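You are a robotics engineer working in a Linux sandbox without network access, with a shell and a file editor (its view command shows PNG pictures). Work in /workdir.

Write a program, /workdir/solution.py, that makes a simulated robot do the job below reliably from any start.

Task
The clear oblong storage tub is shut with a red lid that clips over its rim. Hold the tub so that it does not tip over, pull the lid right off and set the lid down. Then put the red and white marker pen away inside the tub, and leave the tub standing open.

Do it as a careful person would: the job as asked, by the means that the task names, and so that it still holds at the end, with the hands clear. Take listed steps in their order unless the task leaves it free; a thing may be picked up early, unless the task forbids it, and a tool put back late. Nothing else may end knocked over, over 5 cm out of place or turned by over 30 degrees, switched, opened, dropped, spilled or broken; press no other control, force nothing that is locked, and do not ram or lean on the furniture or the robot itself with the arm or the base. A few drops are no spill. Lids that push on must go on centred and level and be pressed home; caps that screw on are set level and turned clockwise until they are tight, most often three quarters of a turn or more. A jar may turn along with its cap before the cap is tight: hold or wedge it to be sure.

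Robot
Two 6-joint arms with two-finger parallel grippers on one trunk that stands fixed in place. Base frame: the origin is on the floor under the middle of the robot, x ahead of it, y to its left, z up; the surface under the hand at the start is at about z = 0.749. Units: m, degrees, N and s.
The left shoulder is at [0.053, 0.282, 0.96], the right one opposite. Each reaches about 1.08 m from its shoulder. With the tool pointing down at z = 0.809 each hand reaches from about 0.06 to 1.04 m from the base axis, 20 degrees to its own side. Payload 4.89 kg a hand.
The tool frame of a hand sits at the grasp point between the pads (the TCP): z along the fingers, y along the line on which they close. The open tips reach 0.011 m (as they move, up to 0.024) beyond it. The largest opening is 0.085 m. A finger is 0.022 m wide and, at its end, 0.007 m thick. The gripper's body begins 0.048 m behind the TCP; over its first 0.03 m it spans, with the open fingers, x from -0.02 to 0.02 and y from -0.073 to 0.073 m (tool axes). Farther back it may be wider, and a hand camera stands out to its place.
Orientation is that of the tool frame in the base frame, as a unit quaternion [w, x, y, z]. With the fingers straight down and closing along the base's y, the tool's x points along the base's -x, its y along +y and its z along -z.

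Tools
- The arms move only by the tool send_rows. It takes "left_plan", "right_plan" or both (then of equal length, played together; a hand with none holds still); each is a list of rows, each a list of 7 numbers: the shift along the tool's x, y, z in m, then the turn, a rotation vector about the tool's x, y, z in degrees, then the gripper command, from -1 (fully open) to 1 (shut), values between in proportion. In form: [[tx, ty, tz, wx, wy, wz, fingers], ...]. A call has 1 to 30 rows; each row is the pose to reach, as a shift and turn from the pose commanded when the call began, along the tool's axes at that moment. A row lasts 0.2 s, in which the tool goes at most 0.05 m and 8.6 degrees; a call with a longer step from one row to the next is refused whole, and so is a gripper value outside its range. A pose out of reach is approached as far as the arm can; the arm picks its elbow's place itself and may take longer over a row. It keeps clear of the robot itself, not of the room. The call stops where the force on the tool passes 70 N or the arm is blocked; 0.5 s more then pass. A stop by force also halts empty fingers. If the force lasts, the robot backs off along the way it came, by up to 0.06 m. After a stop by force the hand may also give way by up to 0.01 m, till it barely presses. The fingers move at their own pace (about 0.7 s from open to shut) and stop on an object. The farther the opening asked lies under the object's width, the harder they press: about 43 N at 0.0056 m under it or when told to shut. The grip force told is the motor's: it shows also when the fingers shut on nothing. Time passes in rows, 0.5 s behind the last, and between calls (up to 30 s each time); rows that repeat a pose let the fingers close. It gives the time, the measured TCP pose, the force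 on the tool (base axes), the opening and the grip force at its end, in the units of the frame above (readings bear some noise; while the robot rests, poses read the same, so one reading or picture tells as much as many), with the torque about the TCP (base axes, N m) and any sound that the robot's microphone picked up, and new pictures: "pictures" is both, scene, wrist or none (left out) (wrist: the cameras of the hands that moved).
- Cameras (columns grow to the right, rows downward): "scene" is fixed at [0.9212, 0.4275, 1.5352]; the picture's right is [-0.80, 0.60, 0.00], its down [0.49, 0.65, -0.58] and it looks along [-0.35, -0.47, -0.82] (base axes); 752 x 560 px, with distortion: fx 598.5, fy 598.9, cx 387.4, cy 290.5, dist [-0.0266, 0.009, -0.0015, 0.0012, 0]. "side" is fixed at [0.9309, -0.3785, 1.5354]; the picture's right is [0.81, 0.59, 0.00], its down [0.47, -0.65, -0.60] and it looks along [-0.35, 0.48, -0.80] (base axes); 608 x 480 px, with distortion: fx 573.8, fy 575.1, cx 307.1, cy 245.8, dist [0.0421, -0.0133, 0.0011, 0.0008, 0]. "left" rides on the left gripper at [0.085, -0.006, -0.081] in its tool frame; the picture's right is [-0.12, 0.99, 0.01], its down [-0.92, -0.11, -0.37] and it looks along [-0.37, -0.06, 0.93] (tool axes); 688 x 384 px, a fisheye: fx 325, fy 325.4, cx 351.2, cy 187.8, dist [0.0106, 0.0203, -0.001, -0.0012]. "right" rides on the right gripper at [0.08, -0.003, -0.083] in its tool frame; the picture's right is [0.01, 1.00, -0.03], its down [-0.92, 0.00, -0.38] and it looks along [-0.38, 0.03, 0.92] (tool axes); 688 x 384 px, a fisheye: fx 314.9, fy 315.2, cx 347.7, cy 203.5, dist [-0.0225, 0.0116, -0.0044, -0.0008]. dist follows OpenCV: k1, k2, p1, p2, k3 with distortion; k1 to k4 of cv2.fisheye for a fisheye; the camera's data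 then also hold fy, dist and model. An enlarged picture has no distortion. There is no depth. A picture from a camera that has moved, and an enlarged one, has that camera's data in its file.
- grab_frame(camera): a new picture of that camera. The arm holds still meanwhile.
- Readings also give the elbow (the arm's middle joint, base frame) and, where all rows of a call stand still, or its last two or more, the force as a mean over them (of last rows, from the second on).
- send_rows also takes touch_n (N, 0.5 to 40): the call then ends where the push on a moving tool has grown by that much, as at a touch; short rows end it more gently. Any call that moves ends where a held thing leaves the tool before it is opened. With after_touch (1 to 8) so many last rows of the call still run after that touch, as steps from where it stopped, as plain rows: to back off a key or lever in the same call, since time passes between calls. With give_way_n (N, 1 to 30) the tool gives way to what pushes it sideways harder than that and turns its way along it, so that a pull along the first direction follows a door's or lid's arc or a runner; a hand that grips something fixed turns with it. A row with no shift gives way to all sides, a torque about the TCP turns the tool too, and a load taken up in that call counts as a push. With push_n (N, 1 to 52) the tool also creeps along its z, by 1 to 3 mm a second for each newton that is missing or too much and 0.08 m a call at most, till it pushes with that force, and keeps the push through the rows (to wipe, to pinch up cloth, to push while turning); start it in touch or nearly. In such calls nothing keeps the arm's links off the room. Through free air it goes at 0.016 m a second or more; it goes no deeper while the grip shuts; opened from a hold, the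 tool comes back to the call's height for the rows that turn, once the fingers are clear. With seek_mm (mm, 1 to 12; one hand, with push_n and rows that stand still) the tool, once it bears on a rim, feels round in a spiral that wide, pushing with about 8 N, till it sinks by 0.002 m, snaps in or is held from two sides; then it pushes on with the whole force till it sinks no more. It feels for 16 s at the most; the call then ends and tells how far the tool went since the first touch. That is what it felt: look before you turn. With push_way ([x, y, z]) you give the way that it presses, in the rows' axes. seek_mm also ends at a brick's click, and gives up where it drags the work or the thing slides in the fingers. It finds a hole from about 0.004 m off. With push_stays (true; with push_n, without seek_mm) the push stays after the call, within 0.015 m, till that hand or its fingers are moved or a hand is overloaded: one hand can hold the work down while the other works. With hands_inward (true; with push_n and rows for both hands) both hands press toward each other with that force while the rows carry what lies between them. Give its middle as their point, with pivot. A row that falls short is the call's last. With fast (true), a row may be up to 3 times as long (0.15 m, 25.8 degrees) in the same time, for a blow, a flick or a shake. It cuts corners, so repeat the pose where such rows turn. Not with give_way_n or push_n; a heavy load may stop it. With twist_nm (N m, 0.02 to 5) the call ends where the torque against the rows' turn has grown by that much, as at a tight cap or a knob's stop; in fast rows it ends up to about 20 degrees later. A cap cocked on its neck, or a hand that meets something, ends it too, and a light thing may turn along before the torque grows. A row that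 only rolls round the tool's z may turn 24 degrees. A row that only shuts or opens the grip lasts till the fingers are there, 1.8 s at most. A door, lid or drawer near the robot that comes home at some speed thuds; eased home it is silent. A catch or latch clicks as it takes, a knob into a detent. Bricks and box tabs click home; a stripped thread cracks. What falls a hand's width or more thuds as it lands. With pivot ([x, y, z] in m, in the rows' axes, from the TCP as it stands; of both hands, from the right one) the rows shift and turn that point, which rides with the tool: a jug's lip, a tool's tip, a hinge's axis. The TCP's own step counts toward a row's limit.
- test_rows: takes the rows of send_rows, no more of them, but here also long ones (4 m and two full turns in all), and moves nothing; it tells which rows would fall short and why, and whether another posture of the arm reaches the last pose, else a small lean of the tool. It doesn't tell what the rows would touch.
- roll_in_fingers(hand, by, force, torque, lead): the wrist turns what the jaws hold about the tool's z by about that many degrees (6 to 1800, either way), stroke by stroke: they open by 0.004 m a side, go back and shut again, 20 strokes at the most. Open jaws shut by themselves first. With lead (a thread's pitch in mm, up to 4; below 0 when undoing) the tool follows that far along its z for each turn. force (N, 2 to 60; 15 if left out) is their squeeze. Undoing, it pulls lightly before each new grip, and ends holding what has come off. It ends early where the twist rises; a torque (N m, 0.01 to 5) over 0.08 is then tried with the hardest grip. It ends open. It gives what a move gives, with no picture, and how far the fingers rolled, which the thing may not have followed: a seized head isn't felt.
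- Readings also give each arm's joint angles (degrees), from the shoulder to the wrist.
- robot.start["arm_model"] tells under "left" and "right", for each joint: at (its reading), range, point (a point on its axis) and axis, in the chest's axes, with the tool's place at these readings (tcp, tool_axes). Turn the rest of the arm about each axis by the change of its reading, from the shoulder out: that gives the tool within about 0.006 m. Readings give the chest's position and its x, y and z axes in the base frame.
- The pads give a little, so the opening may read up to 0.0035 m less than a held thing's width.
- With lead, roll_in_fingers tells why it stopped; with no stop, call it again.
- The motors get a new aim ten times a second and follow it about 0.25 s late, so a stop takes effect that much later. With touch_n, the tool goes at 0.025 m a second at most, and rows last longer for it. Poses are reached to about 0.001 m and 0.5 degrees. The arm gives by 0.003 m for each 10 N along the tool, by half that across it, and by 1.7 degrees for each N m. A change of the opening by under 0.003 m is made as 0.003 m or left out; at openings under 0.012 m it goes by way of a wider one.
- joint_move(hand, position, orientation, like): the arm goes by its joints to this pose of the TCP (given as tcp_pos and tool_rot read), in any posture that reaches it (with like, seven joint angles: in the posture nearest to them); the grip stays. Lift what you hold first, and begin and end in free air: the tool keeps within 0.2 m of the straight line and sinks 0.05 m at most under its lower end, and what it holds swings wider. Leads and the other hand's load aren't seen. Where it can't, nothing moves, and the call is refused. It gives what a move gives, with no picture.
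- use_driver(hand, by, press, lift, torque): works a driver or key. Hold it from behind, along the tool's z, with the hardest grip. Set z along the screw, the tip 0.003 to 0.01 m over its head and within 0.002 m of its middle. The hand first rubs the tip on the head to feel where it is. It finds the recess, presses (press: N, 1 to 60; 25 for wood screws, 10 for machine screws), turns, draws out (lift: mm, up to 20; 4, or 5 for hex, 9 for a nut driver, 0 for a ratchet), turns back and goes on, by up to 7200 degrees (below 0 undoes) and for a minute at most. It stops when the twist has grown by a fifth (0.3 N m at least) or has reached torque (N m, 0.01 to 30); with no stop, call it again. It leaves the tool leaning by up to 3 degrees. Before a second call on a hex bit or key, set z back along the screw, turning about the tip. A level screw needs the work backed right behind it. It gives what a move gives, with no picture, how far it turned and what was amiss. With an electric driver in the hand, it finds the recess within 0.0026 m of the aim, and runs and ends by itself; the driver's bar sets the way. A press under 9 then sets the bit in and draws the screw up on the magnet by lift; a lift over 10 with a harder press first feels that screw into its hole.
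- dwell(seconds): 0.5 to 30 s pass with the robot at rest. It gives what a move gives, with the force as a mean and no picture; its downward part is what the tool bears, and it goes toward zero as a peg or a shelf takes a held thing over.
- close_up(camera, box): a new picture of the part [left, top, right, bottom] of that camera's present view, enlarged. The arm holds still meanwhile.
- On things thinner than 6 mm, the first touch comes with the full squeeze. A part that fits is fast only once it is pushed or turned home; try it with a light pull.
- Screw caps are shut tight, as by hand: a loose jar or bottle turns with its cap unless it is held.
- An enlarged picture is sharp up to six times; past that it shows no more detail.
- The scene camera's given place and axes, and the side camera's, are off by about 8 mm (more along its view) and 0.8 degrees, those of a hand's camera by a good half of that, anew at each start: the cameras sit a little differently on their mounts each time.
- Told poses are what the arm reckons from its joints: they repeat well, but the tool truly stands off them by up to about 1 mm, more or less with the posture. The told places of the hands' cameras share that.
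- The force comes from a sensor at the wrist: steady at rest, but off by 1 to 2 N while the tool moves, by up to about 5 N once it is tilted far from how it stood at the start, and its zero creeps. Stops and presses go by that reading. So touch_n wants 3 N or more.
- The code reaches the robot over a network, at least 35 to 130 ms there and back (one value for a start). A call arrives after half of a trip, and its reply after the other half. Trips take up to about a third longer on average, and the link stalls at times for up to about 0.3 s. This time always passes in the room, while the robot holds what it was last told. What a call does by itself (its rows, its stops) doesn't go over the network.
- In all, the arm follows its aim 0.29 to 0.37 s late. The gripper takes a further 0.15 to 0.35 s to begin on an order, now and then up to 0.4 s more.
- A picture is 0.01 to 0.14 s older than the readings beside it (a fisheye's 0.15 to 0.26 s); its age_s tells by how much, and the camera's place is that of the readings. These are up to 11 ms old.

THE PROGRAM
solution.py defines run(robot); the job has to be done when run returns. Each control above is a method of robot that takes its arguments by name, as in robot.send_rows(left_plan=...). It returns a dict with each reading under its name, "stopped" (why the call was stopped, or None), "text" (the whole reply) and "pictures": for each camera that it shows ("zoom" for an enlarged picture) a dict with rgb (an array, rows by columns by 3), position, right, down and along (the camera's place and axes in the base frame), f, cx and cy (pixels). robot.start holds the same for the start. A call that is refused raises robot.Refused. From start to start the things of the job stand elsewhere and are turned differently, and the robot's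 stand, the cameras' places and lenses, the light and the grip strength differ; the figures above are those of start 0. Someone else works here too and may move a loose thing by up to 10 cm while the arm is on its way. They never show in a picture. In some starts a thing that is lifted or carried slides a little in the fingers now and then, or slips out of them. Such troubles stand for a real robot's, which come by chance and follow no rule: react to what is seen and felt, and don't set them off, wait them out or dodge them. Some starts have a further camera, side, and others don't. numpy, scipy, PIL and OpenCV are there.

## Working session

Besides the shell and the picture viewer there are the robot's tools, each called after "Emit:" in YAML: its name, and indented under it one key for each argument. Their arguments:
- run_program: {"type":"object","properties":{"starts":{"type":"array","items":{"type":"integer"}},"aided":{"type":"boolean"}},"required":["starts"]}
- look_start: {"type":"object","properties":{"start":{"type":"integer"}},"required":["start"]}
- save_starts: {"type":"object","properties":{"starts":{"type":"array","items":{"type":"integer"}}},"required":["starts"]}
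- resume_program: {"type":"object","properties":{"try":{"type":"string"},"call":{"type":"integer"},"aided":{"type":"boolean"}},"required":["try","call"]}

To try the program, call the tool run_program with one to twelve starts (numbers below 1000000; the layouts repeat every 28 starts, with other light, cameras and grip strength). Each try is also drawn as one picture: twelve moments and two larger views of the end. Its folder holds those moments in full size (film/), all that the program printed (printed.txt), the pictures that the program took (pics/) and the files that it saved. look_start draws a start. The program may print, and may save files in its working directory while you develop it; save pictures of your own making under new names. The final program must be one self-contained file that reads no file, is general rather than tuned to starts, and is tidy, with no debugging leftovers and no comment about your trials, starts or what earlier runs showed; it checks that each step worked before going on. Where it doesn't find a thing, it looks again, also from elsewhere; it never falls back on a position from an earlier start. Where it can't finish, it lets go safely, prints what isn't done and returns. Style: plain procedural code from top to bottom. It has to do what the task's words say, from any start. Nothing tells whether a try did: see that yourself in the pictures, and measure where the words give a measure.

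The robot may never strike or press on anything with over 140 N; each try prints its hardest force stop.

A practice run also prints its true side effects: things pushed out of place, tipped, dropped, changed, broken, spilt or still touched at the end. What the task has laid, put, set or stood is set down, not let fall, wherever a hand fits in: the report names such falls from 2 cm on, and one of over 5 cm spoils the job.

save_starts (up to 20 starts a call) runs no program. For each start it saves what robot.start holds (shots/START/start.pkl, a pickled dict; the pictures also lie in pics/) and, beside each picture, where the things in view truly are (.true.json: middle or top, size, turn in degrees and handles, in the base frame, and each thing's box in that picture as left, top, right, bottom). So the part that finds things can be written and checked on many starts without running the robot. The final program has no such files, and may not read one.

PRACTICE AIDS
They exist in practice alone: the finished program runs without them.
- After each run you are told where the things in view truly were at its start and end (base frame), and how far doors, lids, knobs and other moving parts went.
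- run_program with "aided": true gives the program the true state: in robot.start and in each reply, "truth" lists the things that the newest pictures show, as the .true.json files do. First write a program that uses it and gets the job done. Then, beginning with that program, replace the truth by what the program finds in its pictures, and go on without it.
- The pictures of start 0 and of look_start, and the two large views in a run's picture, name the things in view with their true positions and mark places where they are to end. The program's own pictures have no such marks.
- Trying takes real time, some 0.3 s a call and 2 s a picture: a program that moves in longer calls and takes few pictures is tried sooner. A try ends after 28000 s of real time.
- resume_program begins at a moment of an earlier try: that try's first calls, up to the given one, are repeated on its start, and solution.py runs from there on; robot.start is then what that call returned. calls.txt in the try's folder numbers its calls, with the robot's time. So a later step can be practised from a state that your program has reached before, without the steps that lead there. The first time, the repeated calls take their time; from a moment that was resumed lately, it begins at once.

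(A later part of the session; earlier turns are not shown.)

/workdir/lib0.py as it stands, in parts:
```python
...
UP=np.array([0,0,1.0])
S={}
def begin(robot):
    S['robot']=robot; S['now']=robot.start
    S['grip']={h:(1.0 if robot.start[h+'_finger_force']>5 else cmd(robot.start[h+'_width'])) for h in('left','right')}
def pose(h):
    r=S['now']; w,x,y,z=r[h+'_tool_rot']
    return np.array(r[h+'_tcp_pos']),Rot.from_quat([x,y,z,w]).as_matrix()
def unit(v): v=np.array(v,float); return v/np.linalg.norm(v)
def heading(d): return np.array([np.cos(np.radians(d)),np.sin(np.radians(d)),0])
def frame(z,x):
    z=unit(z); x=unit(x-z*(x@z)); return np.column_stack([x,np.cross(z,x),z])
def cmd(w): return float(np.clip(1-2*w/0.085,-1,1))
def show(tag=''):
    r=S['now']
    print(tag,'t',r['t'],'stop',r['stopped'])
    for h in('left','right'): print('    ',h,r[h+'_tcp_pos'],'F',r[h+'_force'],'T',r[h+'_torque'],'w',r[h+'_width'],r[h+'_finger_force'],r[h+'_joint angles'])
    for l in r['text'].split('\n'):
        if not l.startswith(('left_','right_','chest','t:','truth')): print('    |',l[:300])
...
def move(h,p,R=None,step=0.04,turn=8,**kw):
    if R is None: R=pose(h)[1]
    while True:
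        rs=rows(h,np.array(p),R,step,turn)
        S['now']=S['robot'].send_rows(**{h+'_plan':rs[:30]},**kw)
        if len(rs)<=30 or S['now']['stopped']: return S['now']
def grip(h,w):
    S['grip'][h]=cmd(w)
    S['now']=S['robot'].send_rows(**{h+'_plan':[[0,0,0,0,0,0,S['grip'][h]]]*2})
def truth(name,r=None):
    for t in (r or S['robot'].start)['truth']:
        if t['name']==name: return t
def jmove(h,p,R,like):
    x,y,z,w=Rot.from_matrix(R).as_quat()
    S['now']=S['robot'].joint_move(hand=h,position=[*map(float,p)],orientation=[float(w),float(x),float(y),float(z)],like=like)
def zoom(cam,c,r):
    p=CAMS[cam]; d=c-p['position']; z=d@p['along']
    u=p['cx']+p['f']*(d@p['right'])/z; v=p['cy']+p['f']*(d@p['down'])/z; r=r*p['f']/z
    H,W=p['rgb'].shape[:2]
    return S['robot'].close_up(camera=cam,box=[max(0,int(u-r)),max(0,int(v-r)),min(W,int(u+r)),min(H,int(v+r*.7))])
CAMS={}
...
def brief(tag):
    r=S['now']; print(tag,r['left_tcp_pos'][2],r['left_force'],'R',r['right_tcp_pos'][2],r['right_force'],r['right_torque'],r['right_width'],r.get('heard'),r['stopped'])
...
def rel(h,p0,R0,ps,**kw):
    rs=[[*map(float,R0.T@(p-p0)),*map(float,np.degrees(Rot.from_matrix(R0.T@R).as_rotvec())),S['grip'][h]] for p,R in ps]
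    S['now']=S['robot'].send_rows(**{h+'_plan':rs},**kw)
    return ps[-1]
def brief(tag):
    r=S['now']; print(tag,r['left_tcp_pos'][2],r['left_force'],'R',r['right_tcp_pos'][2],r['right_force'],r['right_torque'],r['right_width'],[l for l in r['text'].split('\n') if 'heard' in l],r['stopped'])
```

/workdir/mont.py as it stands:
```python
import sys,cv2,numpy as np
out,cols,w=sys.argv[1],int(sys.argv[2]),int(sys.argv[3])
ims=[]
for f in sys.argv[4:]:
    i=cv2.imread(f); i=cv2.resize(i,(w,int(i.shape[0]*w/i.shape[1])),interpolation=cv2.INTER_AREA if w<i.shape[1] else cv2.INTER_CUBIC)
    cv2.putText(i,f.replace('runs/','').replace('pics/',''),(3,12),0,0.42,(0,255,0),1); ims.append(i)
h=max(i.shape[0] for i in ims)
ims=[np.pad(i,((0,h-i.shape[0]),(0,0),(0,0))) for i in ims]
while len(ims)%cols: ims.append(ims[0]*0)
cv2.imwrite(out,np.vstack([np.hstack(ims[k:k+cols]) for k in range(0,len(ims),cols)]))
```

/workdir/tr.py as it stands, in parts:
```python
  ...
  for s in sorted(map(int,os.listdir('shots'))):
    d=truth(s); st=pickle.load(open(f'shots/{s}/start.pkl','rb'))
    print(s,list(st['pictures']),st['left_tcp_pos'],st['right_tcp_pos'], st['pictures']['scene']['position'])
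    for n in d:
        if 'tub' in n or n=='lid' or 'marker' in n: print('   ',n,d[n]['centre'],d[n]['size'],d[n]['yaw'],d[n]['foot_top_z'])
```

Emit:
resume_program:
  try: "006_start3"
  call: 37
  aided: true

```text
start 3: the program ran to its end; ended at 84 s after 24 calls; force stops 0; side effects: trimmings tub is still touched; trimmings tub/cap is still touched; picture: runs/008_start3/film.png
truly, at the start (base frame, m): trimmings tub middle [0.817, 0.216, 0.787], turned -47.0 degrees; marker pen middle [0.529, -0.155, 0.766], turned -80.0 degrees; small spray bottle trigger middle [0.805, -0.169, 0.937], turned to -0.0 degrees (shut 0.0, open 20.0); hand vacuum power button middle [0.55, -0.4, 0.909], slid to -0.0 (shut 0.0, open 0.002); lid middle [0.817, 0.216, 0.816], turned -47.0 degrees; small spray bottle middle [0.82, -0.196, 0.869], turned -62.0 degrees; hand vacuum middle [0.62, -0.36, 0.833], turned -150.0 degrees; box lid middle [0.867, -0.059, 0.851], turned -140.0 degrees; gift box middle [0.867, -0.059, 0.804], turned -140.0 degrees
truly, at the end (base frame, m): trimmings tub middle [0.817, 0.216, 0.788], turned -47.0 degrees; marker pen middle [0.529, -0.155, 0.766], turned -80.0 degrees; lid middle [0.828, 0.226, 0.862], turned -47.0 degrees; box lid middle [0.867, -0.059, 0.851], turned -140.0 degrees; ball of twine middle [1.032, 0.374, 0.79], turned -106.0 degrees; gift box middle [0.867, -0.059, 0.804], turned -140.0 degrees; gold sequin jar cap middle [1.029, 0.018, 0.83], turned -131.0 degrees; gold sequin jar middle [1.029, 0.018, 0.795], turned -131.0 degrees; small spray bottle trigger middle [0.805, -0.169, 0.937], turned to -0.0 degrees (shut 0.0, open 20.0); small spray bottle middle [0.82, -0.196, 0.869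], turned -62.0 degrees; light green pom-pom middle [1.015, -0.121, 0.77], turned -115.0 degrees; dark green pom-pom middle [1.028, -0.122, 0.779], turned -115.0 degrees; light green pom-pom middle [1.013, -0.132, 0.77], turned -115.0 degrees; white pom-pom middle [1.028, -0.122, 0.77], turned -115.0 degrees; dark green pom-pom middle [1.039, -0.121, 0.779], turned -115.0 degrees; light green pom-pom middle [1.034, -0.13, 0.779], turned -115.0 degrees
truly, parts that move: small spray bottle trigger turns from 0 (shut) to 20 (open) degrees: -0 at the start, -0 to -0 on the way, -0 at the end; hand vacuum power button slides from 0 (shut) to 2 (open) mm: -0 at the start, -0 to -0 on the way, -0 at the end
peel 0 0.781 [2.0, -6.1, 1.1] R 0.8278 [-1.2, 1.9, -4.5] [0.51, -0.74, -0.17] 0.0204 [] None
peel 1 0.7816 [2.5, -5.7, 2.7] R 0.8297 [-1.4, 2.0, -9.5] [0.4, -0.69, -0.15] 0.0204 [] None
peel 2 0.783 [1.9, -5.5, 8.0] R 0.8323 [-1.6, 2.3, -14.4] [0.19, -0.71, -0.25] 0.0204 [] None
peel 3 0.7806 [2.0, -4.2, -0.2] R 0.8394 [-2.2, 0.3, -4.8] [0.15, -0.47, -0.24] 0.0204 ['heard: pop'] None
peel 4 0.7808 [2.4, -4.4, -0.4] R 0.8423 [-1.7, -0.1, -5.9] [0.24, -0.51, -0.12] 0.0204 [] None
[('trimmings tub', [0.818, 0.216, 0.788], -47.0, 0), ('lid', [0.818, 0.217, 0.825], -47.0, 5)]
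peel 5 0.7805 [2.4, -5.0, -1.3] R 0.846 [-1.3, 1.0, -4.3] [0.19, -0.42, -0.13] 0.0204 [] None
peel 6 0.7805 [2.2, -5.6, -1.5] R 0.8497 [-0.9, 1.2, -4.1] [0.14, -0.36, -0.11] 0.0204 [] None
peel 7 0.7805 [2.2, -5.4, -1.3] R 0.8525 [-0.3, 1.1, -3.3] [0.08, -0.28, -0.09] 0.0204 [] None
peel 8 0.7805 [2.2, -5.4, -1.3] R 0.856 [-0.2, 1.2, -3.5] [0.07, -0.23, -0.06] 0.0204 [] None
peel 9 0.7805 [2.1, -5.4, -1.1] R 0.859 [-0.7, 1.2, -3.8] [0.1, -0.3, -0.11] 0.0204 [] None
[('trimmings tub', [0.817, 0.216, 0.788], -47.0, 0), ('lid', [0.82, 0.218, 0.833], -47.0, 15)]
lift 0 0.7805 [2.2, -5.4, -1.3] R 0.8622 [-1.1, 1.6, -3.4] [0.0, -0.31, -0.15] 0.0204 [] None
lift 1 0.7805 [2.2, -5.4, -1.5] R 0.8651 [-1.3, 1.3, -3.7] [0.04, -0.36, -0.14] 0.0204 [] None
lift 2 0.7805 [2.1, -5.3, -1.2] R 0.8681 [-1.0, 1.2, -3.8] [0.07, -0.32, -0.11] 0.0204 [] None
lift 3 0.7805 [2.3, -5.3, -1.8] R 0.8713 [-1.3, 1.4, -3.8] [0.05, -0.35, -0.14] 0.0204 [] None
lift 4 0.7805 [2.4, -5.2, -1.6] R 0.8741 [-1.1, 0.8, -3.3] [0.08, -0.29, -0.08] 0.0204 [] None
[('trimmings tub', [0.817, 0.216, 0.788], -47.0, 0), ('lid', [0.823, 0.222, 0.848], -47.0, 15)]
lift 5 0.7805 [2.5, -5.2, -1.6] R 0.8773 [-0.7, 1.0, -4.0] [0.1, -0.33, -0.08] 0.0204 [] None
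lift 6 0.7805 [2.4, -5.2, -1.3] R 0.8801 [-0.5, 1.1, -3.5] [0.07, -0.25, -0.06] 0.0204 [] None
lift 7 0.7805 [2.3, -5.4, -1.2] R 0.8832 [-0.9, 0.8, -3.8] [0.11, -0.32, -0.06] 0.0204 [] None
lift 8 0.7805 [2.6, -5.4, -0.9] R 0.8863 [-1.3, 1.5, -4.0] [0.04, -0.38, -0.15] 0.0204 [] None
lift 9 0.7805 [2.3, -5.2, -1.3] R 0.8885 [-1.3, 1.5, -4.0] [0.06, -0.37, -0.13] 0.0204 [] None
[('trimmings tub', [0.817, 0.216, 0.788], -47.0, 0), ('lid', [0.828, 0.226, 0.862], -47.0, 15)]
```

```bash
cd /workdir; cat > cam.py <<'E'
import numpy as np, cv2
def project(pic, pts):
    d=np.asarray(pts,float)-pic['position']
    x,y,z=d@pic['right'],d@pic['down'],d@pic['along']
    k=pic.get('dist',np.zeros(5))
    if pic.get('model')=='fisheye':
        r=np.hypot(x,y)+1e-12; t=np.arctan2(r,z); s=t*t
        g=t*(1+s*(k[0]+s*(k[1]+s*(k[2]+s*k[3]))))/r
        u,v,ok=x*g,y*g,t<1.05
    else:
        zz=np.maximum(z,1e-3); x,y=x/zz,y/zz; s=x*x+y*y; ok=s<1.5; s=np.minimum(s,2)
        g=1+s*(k[0]+s*(k[1]+s*k[4]))
        u=x*g+2*k[2]*x*y+k[3]*(s+2*x*x); v=y*g+k[2]*(s+2*y*y)+2*k[3]*x*y
    u=pic['cx']+pic['f']*u; v=pic['cy']+pic.get('fy',pic['f'])*v
    H,W=pic['rgb'].shape[:2]
    return np.stack([u,v],-1), ok&(u>=0)&(v>=0)&(u<=W-1)&(v<=H-1)
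def sample(pic,pts,img=None):
    uv,ok=project(pic,pts); uv=np.where(ok[...,None],uv,-9).astype(np.float32)
    return cv2.remap(pic['rgb'] if img is None else img,uv,None,cv2.INTER_LINEAR),ok
E
cat > t.py <<'E'
from cam import *
import pickle,tr
ims=[]
for s in range(14):
    st=pickle.load(open(f'shots/{s}/start.pkl','rb')); T=tr.truth(s); z0=T['trimmings tub']['foot_top_z'][0]
    xs=np.arange(1.25,0.25,-0.003); ys=np.arange(0.75,-0.65,-0.003)
    G=np.stack([*np.meshgrid(xs,ys,indexing='ij'),np.full((len(xs),len(ys)),z0)],-1)
    im,ok=sample(st['pictures']['right'],G); im2,_=sample(st['pictures']['left'],G); im[~ok]=im2[~ok]
    im=im[...,::-1].copy()
    for n,t in T.items():
        if 'size' in t and t['size'][0]>0.02:
            a=np.radians(t['yaw']); A=np.array([np.cos(a),np.sin(a)])*t['size'][0]/2; B=np.array([-np.sin(a),np.cos(a)])*t['size'][1]/2
            P=np.array(t['centre'][:2])+np.array([A+B,A-B,-A-B,B-A])
            cv2.polylines(im,[np.int32(np.c_[(0.75-P[:,1])/.003,(1.25-P[:,0])/.003])],True,(255,255,0))
    cv2.putText(im,str(s),(5,20),0,0.7,(0,255,0),2); ims.append(im)
ims+=[ims[0]*0]*2
cv2.imwrite('m0.png',np.vstack([np.hstack(ims[k:k+4]) for k in range(0,16,4)]))
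E
python3 t.py
```

```text
(no output)
```

View /workdir/m0.png

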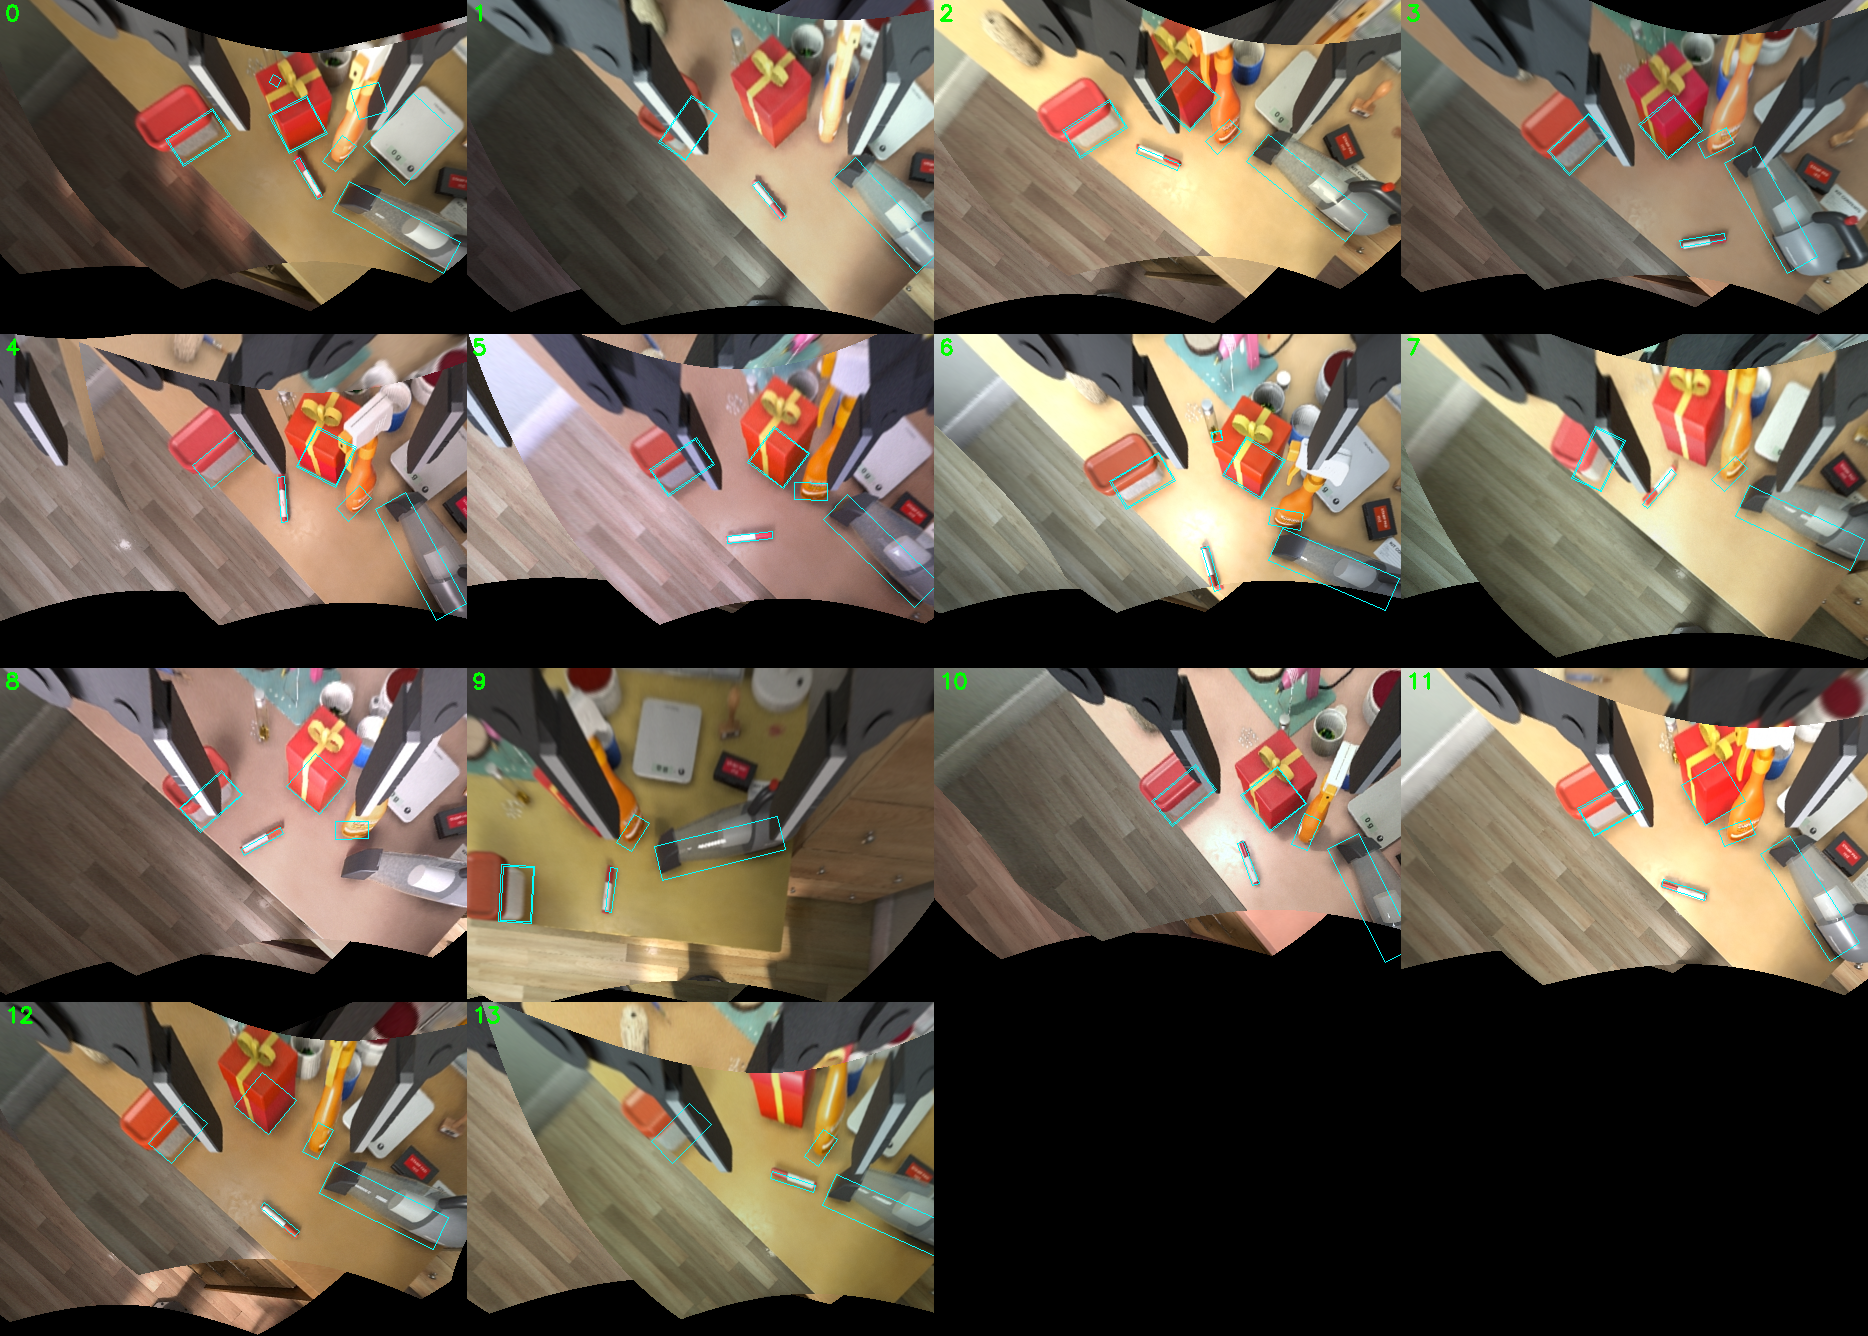

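```bash
cd /workdir; tail -2 runs/008_start3/calls.txt; cat lib0.py > solution.py; cat >> solution.py <<'E'
def tell(r):
    print([(t['name'],t['centre'],t['yaw'],t['tilt'],t['foot_top_z']) for t in r['truth'] if t['name'] in('lid','trimmings tub','marker pen')])
def run(robot):
    begin(robot)
    CAMS['scene']=robot.grab_frame(camera='scene')['pictures']['scene']
    c=np.array([0.817,0.216,0.757]); a=heading(-47); b=np.cross(UP,a)
    z=unit(b-UP*np.tan(np.radians(38))); R=frame(z,-a)
    tip=c-b*0.19
    move('right',tip+UP*0.11-z*0.0225,R)
    move('right',tip+UP*0.035-z*0.0225,R)
    move('right',tip+UP*0.005-z*0.0225,R,step=0.0015,touch_n=4); brief('down'); print(pose('right')[0]+z*0.0225-tip)
    tell(robot.grab_frame(camera='right'))
    p,R=pose('right')
    S['grip']['right']=cmd(0.032)
    up=R[:,1]*np.sign(R[2,1])
    rel('right',p,R,[(p+UP*0.002,R),(p+up*0.006+UP*0.001,R),(p+up*0.006+UP*0.001,R),(p+up*0.006+UP*0.001,R)]); brief('open')
    tell(robot.grab_frame(camera='right'))
    move('right',pose('right')[0]-b*0.03,R,step=0.003); brief('back')
    tell(robot.grab_frame(camera='right'))
    move('right',pose('right')[0]+UP*0.15,R)
    move('right',np.array([0.35,-0.4,1.1]),frame(-UP,-heading(0)))
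    grip('left',0.085)
    move('left',pose('left')[0]-a*0.1,step=0.01)
    tell(robot.grab_frame(camera='left'))
    move('left',pose('left')[0]-a*0.05+UP*0.2)
    jmove('left',c-a*0.04+UP*0.22,frame(-UP,-a),[0,30,0,80,110,90,0]); show('above')
    tell(robot.grab_frame(camera='left'))
    pen=np.array([0.529,-0.155,0.757]); Rp=frame(-UP,-heading(-80))
    S['grip']['left']=cmd(0.045)
    move('left',pen+UP*0.2,Rp); show('pen')
    robot.grab_frame(camera='left')
    move('left',pen+UP*0.07,Rp)
    robot.grab_frame(camera='left')
    move('left',pen+UP*0.026,Rp,step=0.004,touch_n=4)
    grip('left',0); show('grip')
    move('left',pen+UP*0.15,Rp)
    Rt=frame(-UP,-a)
    move('left',c+UP*0.18,Rt); tell(robot.grab_frame(camera='left'))
    move('left',c+UP*0.07,Rt)
    move('left',c+UP*0.025,Rt,step=0.0015,touch_n=3); show('in'); tell(robot.grab_frame(camera='left')); zoom('scene',c+UP*0.05,0.12)
    move('left',pose('left')[0]+UP*0.003,Rt)
    grip('left',0.024); show('open'); tell(robot.grab_frame(camera='left'))
    move('left',c+UP*0.2,Rt); tell(robot.grab_frame(camera='left'))
E
```

```text
60 83.8 s send_rows
61 83.9 s grab_frame
```

Emit:
resume_program:
  try: "008_start3"
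  call: 60
  aided: true

```text
start 3: the program ran to its end; ended at 141 s after 35 calls; force stops 0; side effects: none; picture: runs/009_start3/film.png
truly, at the start (base frame, m): trimmings tub middle [0.817, 0.216, 0.787], turned -47.0 degrees; marker pen middle [0.529, -0.155, 0.766], turned -80.0 degrees; small spray bottle trigger middle [0.805, -0.169, 0.937], turned to -0.0 degrees (shut 0.0, open 20.0); hand vacuum power button middle [0.55, -0.4, 0.909], slid to -0.0 (shut 0.0, open 0.002); lid middle [0.817, 0.216, 0.816], turned -47.0 degrees; small spray bottle middle [0.82, -0.196, 0.869], turned -62.0 degrees; hand vacuum middle [0.62, -0.36, 0.833], turned -150.0 degrees; box lid middle [0.867, -0.059, 0.851], turned -140.0 degrees; gift box middle [0.867, -0.059, 0.804], turned -140.0 degrees
truly, at the end (base frame, m): trimmings tub middle [0.817, 0.216, 0.787], turned -47.0 degrees; marker pen middle [0.485, -0.182, 0.767], turned -87.0 degrees; lid middle [0.709, 0.115, 0.77], turned -48.0 degrees; hand vacuum power button middle [0.55, -0.4, 0.909], slid to -0.0 (shut 0.0, open 0.002); box lid middle [0.867, -0.059, 0.851], turned -140.0 degrees; ball of twine middle [1.032, 0.374, 0.79], turned -106.0 degrees; gold sequin jar cap middle [1.029, 0.018, 0.83], turned -131.0 degrees; gift box middle [0.867, -0.059, 0.804], turned -140.0 degrees; gold sequin jar middle [1.029, 0.018, 0.795], turned -131.0 degrees; hand vacuum middle [0.62, -0.36, 0.833], turned -150.0 degrees; small spray bottle trigger middle [0.805, -0.169, 0.937], turned to -0.0 degrees (shut 0.0, open 20.0); light green pom-pom middle [1.015, -0.121, 0.77], turned -115.0 degrees; small spray bottle middle [0.82, -0.196, 0.869], turned -62.0 degrees;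 dark green pom-pom middle [1.028, -0.122, 0.779], turned -115.0 degrees; white pom-pom middle [1.028, -0.122, 0.77], turned -115.0 degrees; dark green pom-pom middle [1.039, -0.121, 0.779], turned -115.0 degrees
truly, parts that move: small spray bottle trigger turns from 0 (shut) to 20 (open) degrees: -0 at the start, -0 to -0 on the way, -0 at the end; hand vacuum power button slides from 0 (shut) to 2 (open) mm: -0 at the start, -0 to -0 on the way, -0 at the end; kitchen scale tare button slides from 0 (shut) to 2 (open) mm: -0 at the start, -0 to -0 on the way, -0 at the end; ink pad lid turns from 0 (shut) to 178 (open) degrees: -0 at the start, -0 to -0 on the way, -0 at the end
7, -0.1552, 0.9567] F [0.3, 0.3, 0.5] T [-0.04, 0.05, -0.02] w 0.0452 0.1 [40.4, 36.4, 0.0, 68.9, 105.1, 90.0, -39.5]
     right [0.3505, -0.4009, 1.0975] F [0.0, 0.6, -0.1] T [-0.09, 0.01, -0.02] w 0.032 0.0 [-23.8, -33.3, 0.0, 119.7, 86.4, 89.8, -23.8]
    | left joints allow a turn about the tool's z of: [130.0, -210.0]
grip t 119.4 stop None
     left [0.529, -0.155, 0.7832] F [-0.1, -0.2, -0.3] T [0.02, -0.01, 0.02] w 0.0 29.7 [40.4, 46.7, 0.0, 78.7, 125.6, 90.1, -39.5]
     right [0.3506, -0.4008, 1.0975] F [0.1, 0.3, -0.2] T [-0.05, 0.02, -0.01] w 0.032 0.1 [-23.8, -33.3, 0.0, 119.7, 86.4, 89.7, -23.8]
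    | left joints allow a turn about the tool's z of: [130.0, -210.0]
[('trimmings tub', [0.817, 0.216, 0.787], -47.0, 0, [0.757, 0.818]), ('marker pen', [0.485, -0.182, 0.767], -87.0, 90, [0.757, 0.778]), ('lid', [0.709, 0.115, 0.77], -48.0, 4, [0.755, 0.785])]
in t 132.4 stop stopped in row 30 (left hand): the force on the tool changed by as much as was asked; the commanded pose now lies on the row's line, as far along as the tool got
     left [0.8169, 0.2165, 0.7853] F [0.8, 0.0, -0.4] T [0.01, 0.09, 0.03] w 0.0 26.5 [5.2, 51.7, 0.0, 68.4, 120.0, 90.1, -41.7]
     right [0.3506, -0.4008, 1.0975] F [0.0, 0.5, -0.3] T [-0.08, 0.01, -0.01] w 0.032 0.1 [-23.8, -33.3, 0.0, 119.7, 86.4, 89.7, -23.8]
    | left joints allow a turn about the tool's z of: [130.0, -210.0]
    | stopped in row 30 (left hand): the force on the tool changed by as much as was asked; the commanded pose now lies on the row's line, as far along as the tool got
[('trimmings tub', [0.817, 0.216, 0.787], -47.0, 0, [0.757, 0.818]), ('marker pen', [0.485, -0.182, 0.767], -87.0, 90, [0.757, 0.778]), ('lid', [0.709, 0.115, 0.77], -48.0, 4, [0.755, 0.785])]
open t 139.4 stop None
     left [0.8175, 0.2164, 0.7936] F [-0.2, 1.1, 9.5] T [-0.1, 0.14, 0.0] w 0.0132 0.0 [5.2, 51.1, 0.0, 68.1, 119.3, 90.1, -41.7]
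     right [0.3503, -0.4009, 1.0975] F [0.1, 0.6, -0.2] T [-0.1, 0.02, -0.01] w 0.032 0.1 [-23.8, -33.3, 0.0, 119.7, 86.4, 89.7, -23.8]
    | left joints allow a turn about the tool's z of: [130.0, -210.0]
[('trimmings tub', [0.818, 0.216, 0.787], -47.0, 0, [0.757, 0.818]), ('marker pen', [0.485, -0.182, 0.767], -87.0, 90, [0.757, 0.778]), ('lid', [0.709, 0.115, 0.77], -48.0, 4, [0.755, 0.785])]
[('trimmings tub', [0.817, 0.216, 0.787], -47.0, 0, [0.757, 0.818]), ('marker pen', [0.485, -0.182, 0.767], -87.0, 90, [0.757, 0.778]), ('lid', [0.709, 0.115, 0.77], -48.0, 4, [0.755, 0.785])]
```

```bash
cd /workdir; head -c 1500 runs/009_start3/printed.txt; python3 mont.py m0.png 3 640 $(ls runs/009_start3/pics/*.png | tail -12)
```

```text
down 0.7806 [2.1, -5.3, -1.1] R 0.7884 [-0.8, 1.6, -3.0] [0.14, -0.44, -0.09] 0.0204 [] stopped in row 15 (right hand): the force on the tool changed by as much as was asked; the commanded pose now lies on the row's line, as far along as the tool got
[0.00012428 0.00047168 0.01754762]
[('trimmings tub', [0.817, 0.216, 0.787], -47.0, 0, [0.757, 0.818]), ('marker pen', [0.529, -0.155, 0.766], -80.0, 0, [0.757, 0.775]), ('lid', [0.707, 0.113, 0.775], -48.0, 2, [0.764, 0.786])]
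open 0.7806 [2.2, -5.3, -0.6] R 0.7945 [-1.4, 1.4, -4.4] [0.22, -0.46, -0.18] 0.032 [] None
[('trimmings tub', [0.817, 0.216, 0.787], -47.0, 0, [0.757, 0.818]), ('marker pen', [0.529, -0.155, 0.766], -80.0, 0, [0.757, 0.775]), ('lid', [0.709, 0.115, 0.77], -48.0, 4, [0.755, 0.785])]
back 0.7806 [2.7, -5.0, -1.2] R 0.7945 [-1.0, 1.6, -3.3] [0.13, -0.34, -0.15] 0.032 [] None
[('trimmings tub', [0.817, 0.216, 0.787], -47.0, 0, [0.757, 0.818]), ('marker pen', [0.529, -0.155, 0.766], -80.0, 0, [0.757, 0.775]), ('lid', [0.709, 0.115, 0.77], -48.0, 4, [0.755, 0.785])]
[('trimmings tub', [0.817, 0.216, 0.787], -47.0, 0, [0.757, 0.818]), ('marker pen', [0.529, -0.155, 0.766], -80.0, 0, [0.757, 0.775]), ('lid', [0.709, 0.115, 0.77], -48.0, 4, [0.755, 0.785])]
above t 109.6 stop None
     left [0.7898, 0.245, 0.9773] F [0.6, -0.5, -1.0] T [0.06, 0.1, 0.0] w 0.0852 0.1 [3.2, 36.8, 0.0, 65.1, 101.9, 90.0, -43.8]
     right [0.3505, -0.401, 1.0975] F [-0.2, 0.5, -0.1] T [-0.09, -0.02, -0.02] w 0.032 0.1 [-23.9, -33.3, 0
```

View /workdir/m0.png

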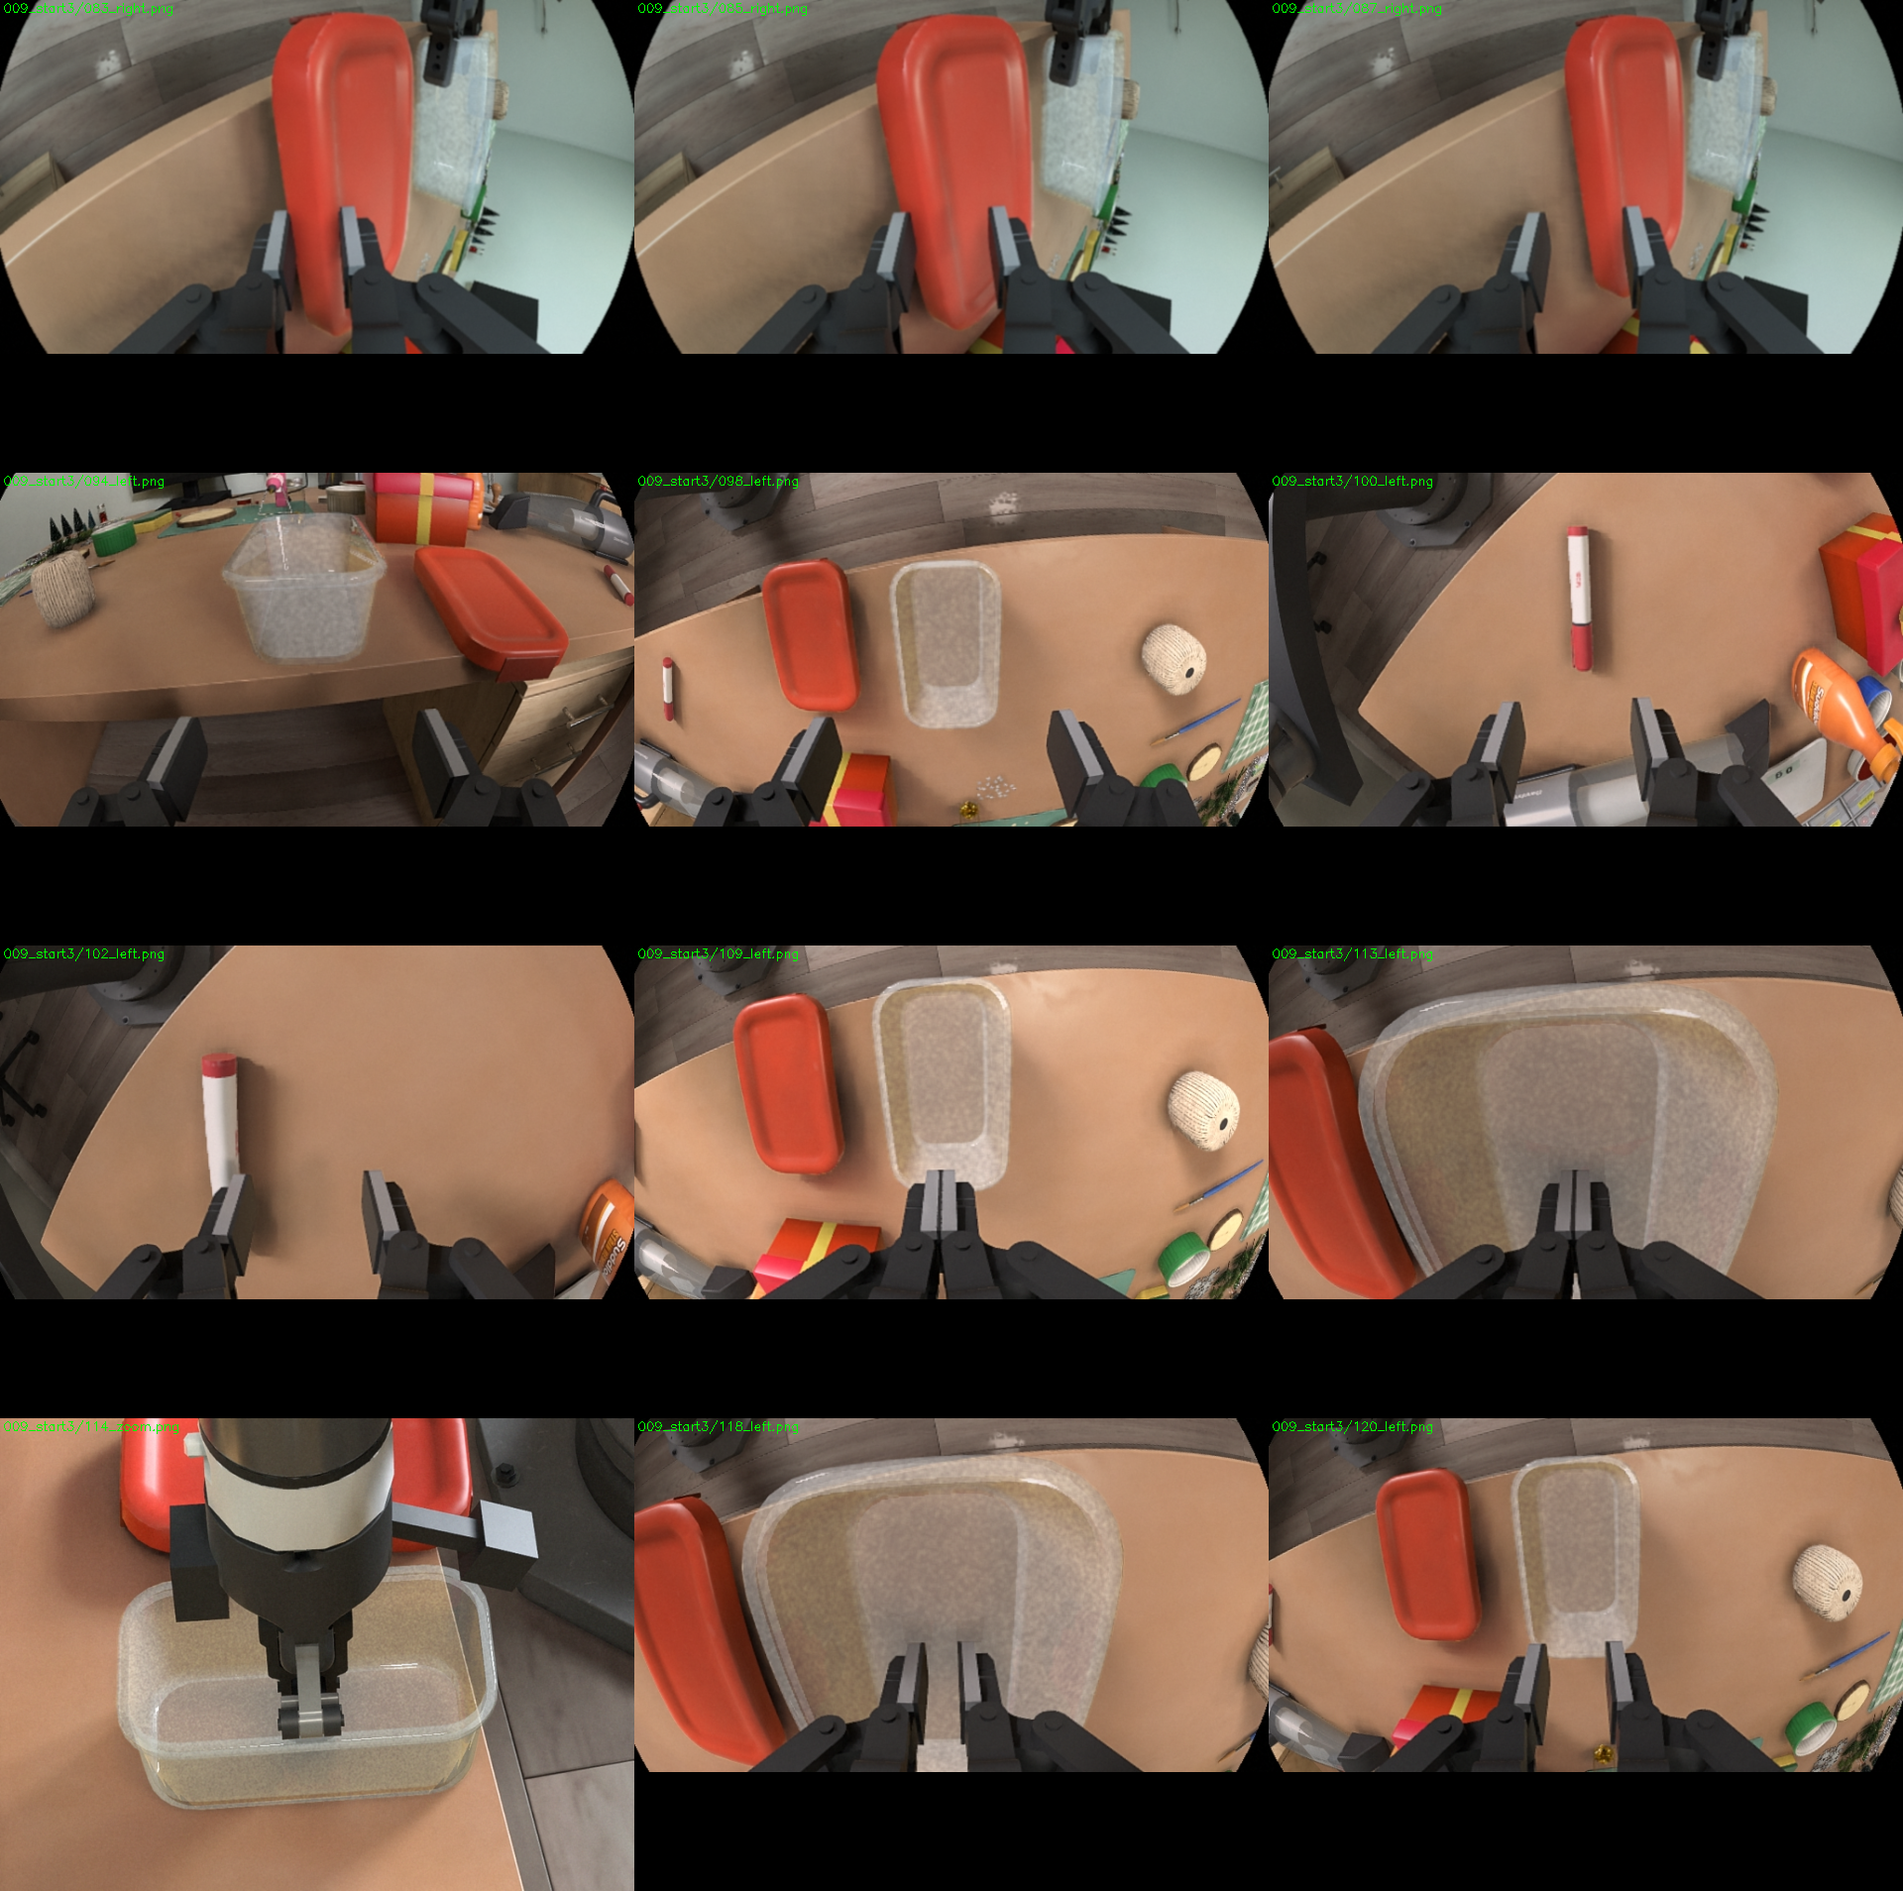

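```bash
cd /workdir; cat lib0.py > solution.py; cat >> solution.py <<'E'
def run(robot):
    begin(robot)
    CAMS.update(robot.start['pictures'])
    t=truth('trimmings tub'); z0=t['foot_top_z'][0]; c=np.array([*t['centre'][:2],z0]); a=heading(t['yaw']); b=np.cross(UP,a)
    R=frame(a-UP*np.tan(np.radians(20)),UP)
    jmove('left',c-a*0.2+UP*0.2,R,[0,50,0,80,40,-40,0])
    q=c+b*0.16+a*0.0
    move('left',q+UP*0.2,R)
    for tilt in (15,20,25,30):
        R=frame(a-UP*np.tan(np.radians(tilt)),UP)
        move('left',q+UP*0.06,R)
        move('left',q+UP*0.01,R,step=0.002,touch_n=4); print(tilt,pose('left')[0][2]-z0,S['now']['left_torque'])
        move('left',q+UP*0.06,R)
    zoom('scene',q-a*0.05,0.13)
    move('left',q+UP*0.15,R)
    move('left',c+UP*0.15-a*0.13,R)
    for tilt,h in((28,0.019),(22,0.019)):
        R=frame(a-UP*np.tan(np.radians(tilt)),UP)
        move('left',c-a*0.12+UP*h,R)
        t=truth('trimmings tub',robot.grab_frame(camera='left'));c=np.array([*t['centre'][:2],z0]); a=heading(t['yaw']); b=np.cross(UP,a)
        R=frame(a-UP*np.tan(np.radians(tilt)),UP)
        move('left',c-a*0.12+UP*h,R)
        move('left',c-a*0.04+UP*h,R,step=0.004,touch_n=5); 
        t=truth('trimmings tub',robot.grab_frame(camera='left'));c2=np.array([*t['centre'][:2],z0])
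        print(tilt,'depth',(pose('left')[0]-c2)@a,S['now']['stopped'],t); zoom('scene',c-a*0.08,0.1)
        move('left',c-a*0.12+UP*h,R)
    z=unit(b-UP*np.tan(np.radians(30))); R=frame(z,-a)
    move('right',pose('right')[0]+UP*0.06)
    jmove('right',c-b*0.22+UP*0.3,R,[20,40,0,70,0,-80,-90]); show('flipped')
    move('right',c-b*0.12+UP*0.1,R); show('flipped')
E
```

```text
(no output)
```

Emit:
run_program:
  starts: [4]
  aided: true

```text
start 4: the program ran to its end; ended at 52 s after 34 calls; force stops 0; side effects: none; picture: runs/010_start4/film.png
truly, at the start (base frame, m): trimmings tub middle [0.873, 0.081, 0.779], turned -50.0 degrees; marker pen middle [0.754, -0.098, 0.758], turned 5.0 degrees; small spray bottle trigger middle [0.721, -0.29, 0.929], turned to -0.0 degrees (shut 0.0, open 20.0); small spray bottle middle [0.742, -0.312, 0.861], turned -46.0 degrees; hand vacuum power button middle [0.512, -0.552, 0.901], slid to -0.0 (shut 0.0, open 0.002); box lid middle [0.881, -0.229, 0.842], turned -118.0 degrees; hand vacuum middle [0.582, -0.513, 0.825], turned -151.0 degrees; gift box middle [0.881, -0.229, 0.796], turned -118.0 degrees; kitchen scale tare button middle [0.769, -0.506, 0.768], slid to -0.0 (shut 0.0, open 0.002)
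truly, at the end (base frame, m): trimmings tub middle [0.878, 0.076, 0.779], turned -50.0 degrees; marker pen middle [0.754, -0.098, 0.758], turned 5.0 degrees; lid middle [0.878, 0.076, 0.809], turned -50.0 degrees; gold sequin jar cap middle [0.973, -0.13, 0.822], turned -104.0 degrees; gold sequin jar middle [0.973, -0.13, 0.787], turned -104.0 degrees; box lid middle [0.881, -0.229, 0.842], turned -118.0 degrees; gift box middle [0.881, -0.229, 0.796], turned -118.0 degrees; small spray bottle trigger middle [0.721, -0.29, 0.929], turned to -0.0 degrees (shut 0.0, open 20.0); small spray bottle middle [0.742, -0.312, 0.861], turned -46.0 degrees; ball of twine middle [1.2, 0.196, 0.785], turned -140.0 degrees; light green pom-pom middle [1.039, -0.311, 0.771], turned -143.0 degrees; pom-pom dish middle [1.047, -0.305, 0.772], turned -143.0 degrees; glue brush middle [1.255, 0.157, 0.754], turned -127.0 degrees
truly, parts that move: small spray bottle trigger turns from 0 (shut) to 20 (open) degrees: -0 at the start, -0 to -0 on the way, -0 at the end; hand vacuum power button slides from 0 (shut) to 2 (open) mm: -0 at the start, -0 to -0 on the way, -0 at the end; kitchen scale tare button slides from 0 (shut) to 2 (open) mm: -0 at the start, -0 to -0 on the way, -0 at the end
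15 0.01770000000000005 [0.08, 0.12, 0.07]
20 0.046599999999999975 [0.11, 0.14, 0.12]
25 0.04359999999999997 [0.05, 0.1, 0.09]
30 0.04200000000000004 [0.07, 0.1, 0.09]
28 depth -0.047249551152943756 None {'name': 'trimmings tub', 'centre': [0.878, 0.076, 0.779], 'size': [0.162, 0.09, 0.061], 'yaw': -50.0, 'tilt': 0, 'foot_top_z': [0.749, 0.81]}
22 depth -0.040331298066601066 None {'name': 'trimmings tub', 'centre': [0.878, 0.076, 0.779], 'size': [0.162, 0.09, 0.061], 'yaw': -50.0, 'tilt': 0, 'foot_top_z': [0.749, 0.81]}
flipped t 49.8 stop None
     left [0.8007, 0.1682, 0.768] F [-1.2, -0.1, 0.7] T [0.07, 0.07, 0.09] w 0.0853 0.1 [-5.2, 55.5, 0.0, 76.3, 7.0, -40.5, -28.0]
     right [0.7096, -0.0651, 1.0488] F [1.5, 1.6, -1.3] T [0.0, 0.02, 0.01] w 0.0853 0.1 [9.7, 26.9, 0.0, 75.8, -21.0, -64.0, -106.2]
flipped t 51.7 stop None
     left [0.8007, 0.1682, 0.7681] F [-1.4, 0.5, 0.8] T [0.04, 0.08, 0.08] w 0.0853 0.0 [-5.2, 55.5, 0.0, 76.3, 7.0, -40.5, -28.0]
     right [0.7856, -0.0019, 0.849] F [1.8, 0.9, -1.3] T [0.05, 0.04, 0.08] w 0.0853 0.2 [14.4, 49.6, 0.0, 67.9, -5.0, -67.9, -103.4]
    | right joints allow a turn about the tool's z of: [270.0, -70.0]
```

```bash
cd /workdir; cat runs/010_start4/calls.txt | head -20 | tr '\n' ';'; python3 mont.py m0.png 3 600 $(ls runs/010_start4/pics/*zoom.png)
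```

```text
1 3.5 s joint_move;2 5.7 s send_rows;3 7.5 s send_rows;4 12.7 s send_rows;5 13.8 s send_rows;6 14.7 s send_rows;7 17.0 s send_rows;8 17.9 s send_rows;9 18.9 s send_rows;10 20.5 s send_rows;11 21.4 s send_rows;12 22.3 s send_rows;13 23.8 s send_rows;14 24.7 s send_rows;15 24.7 s close_up;16 25.7 s send_rows;17 27.7 s send_rows;18 29.2 s send_rows;19 29.3 s grab_frame;20 30.3 s send_rows;
```

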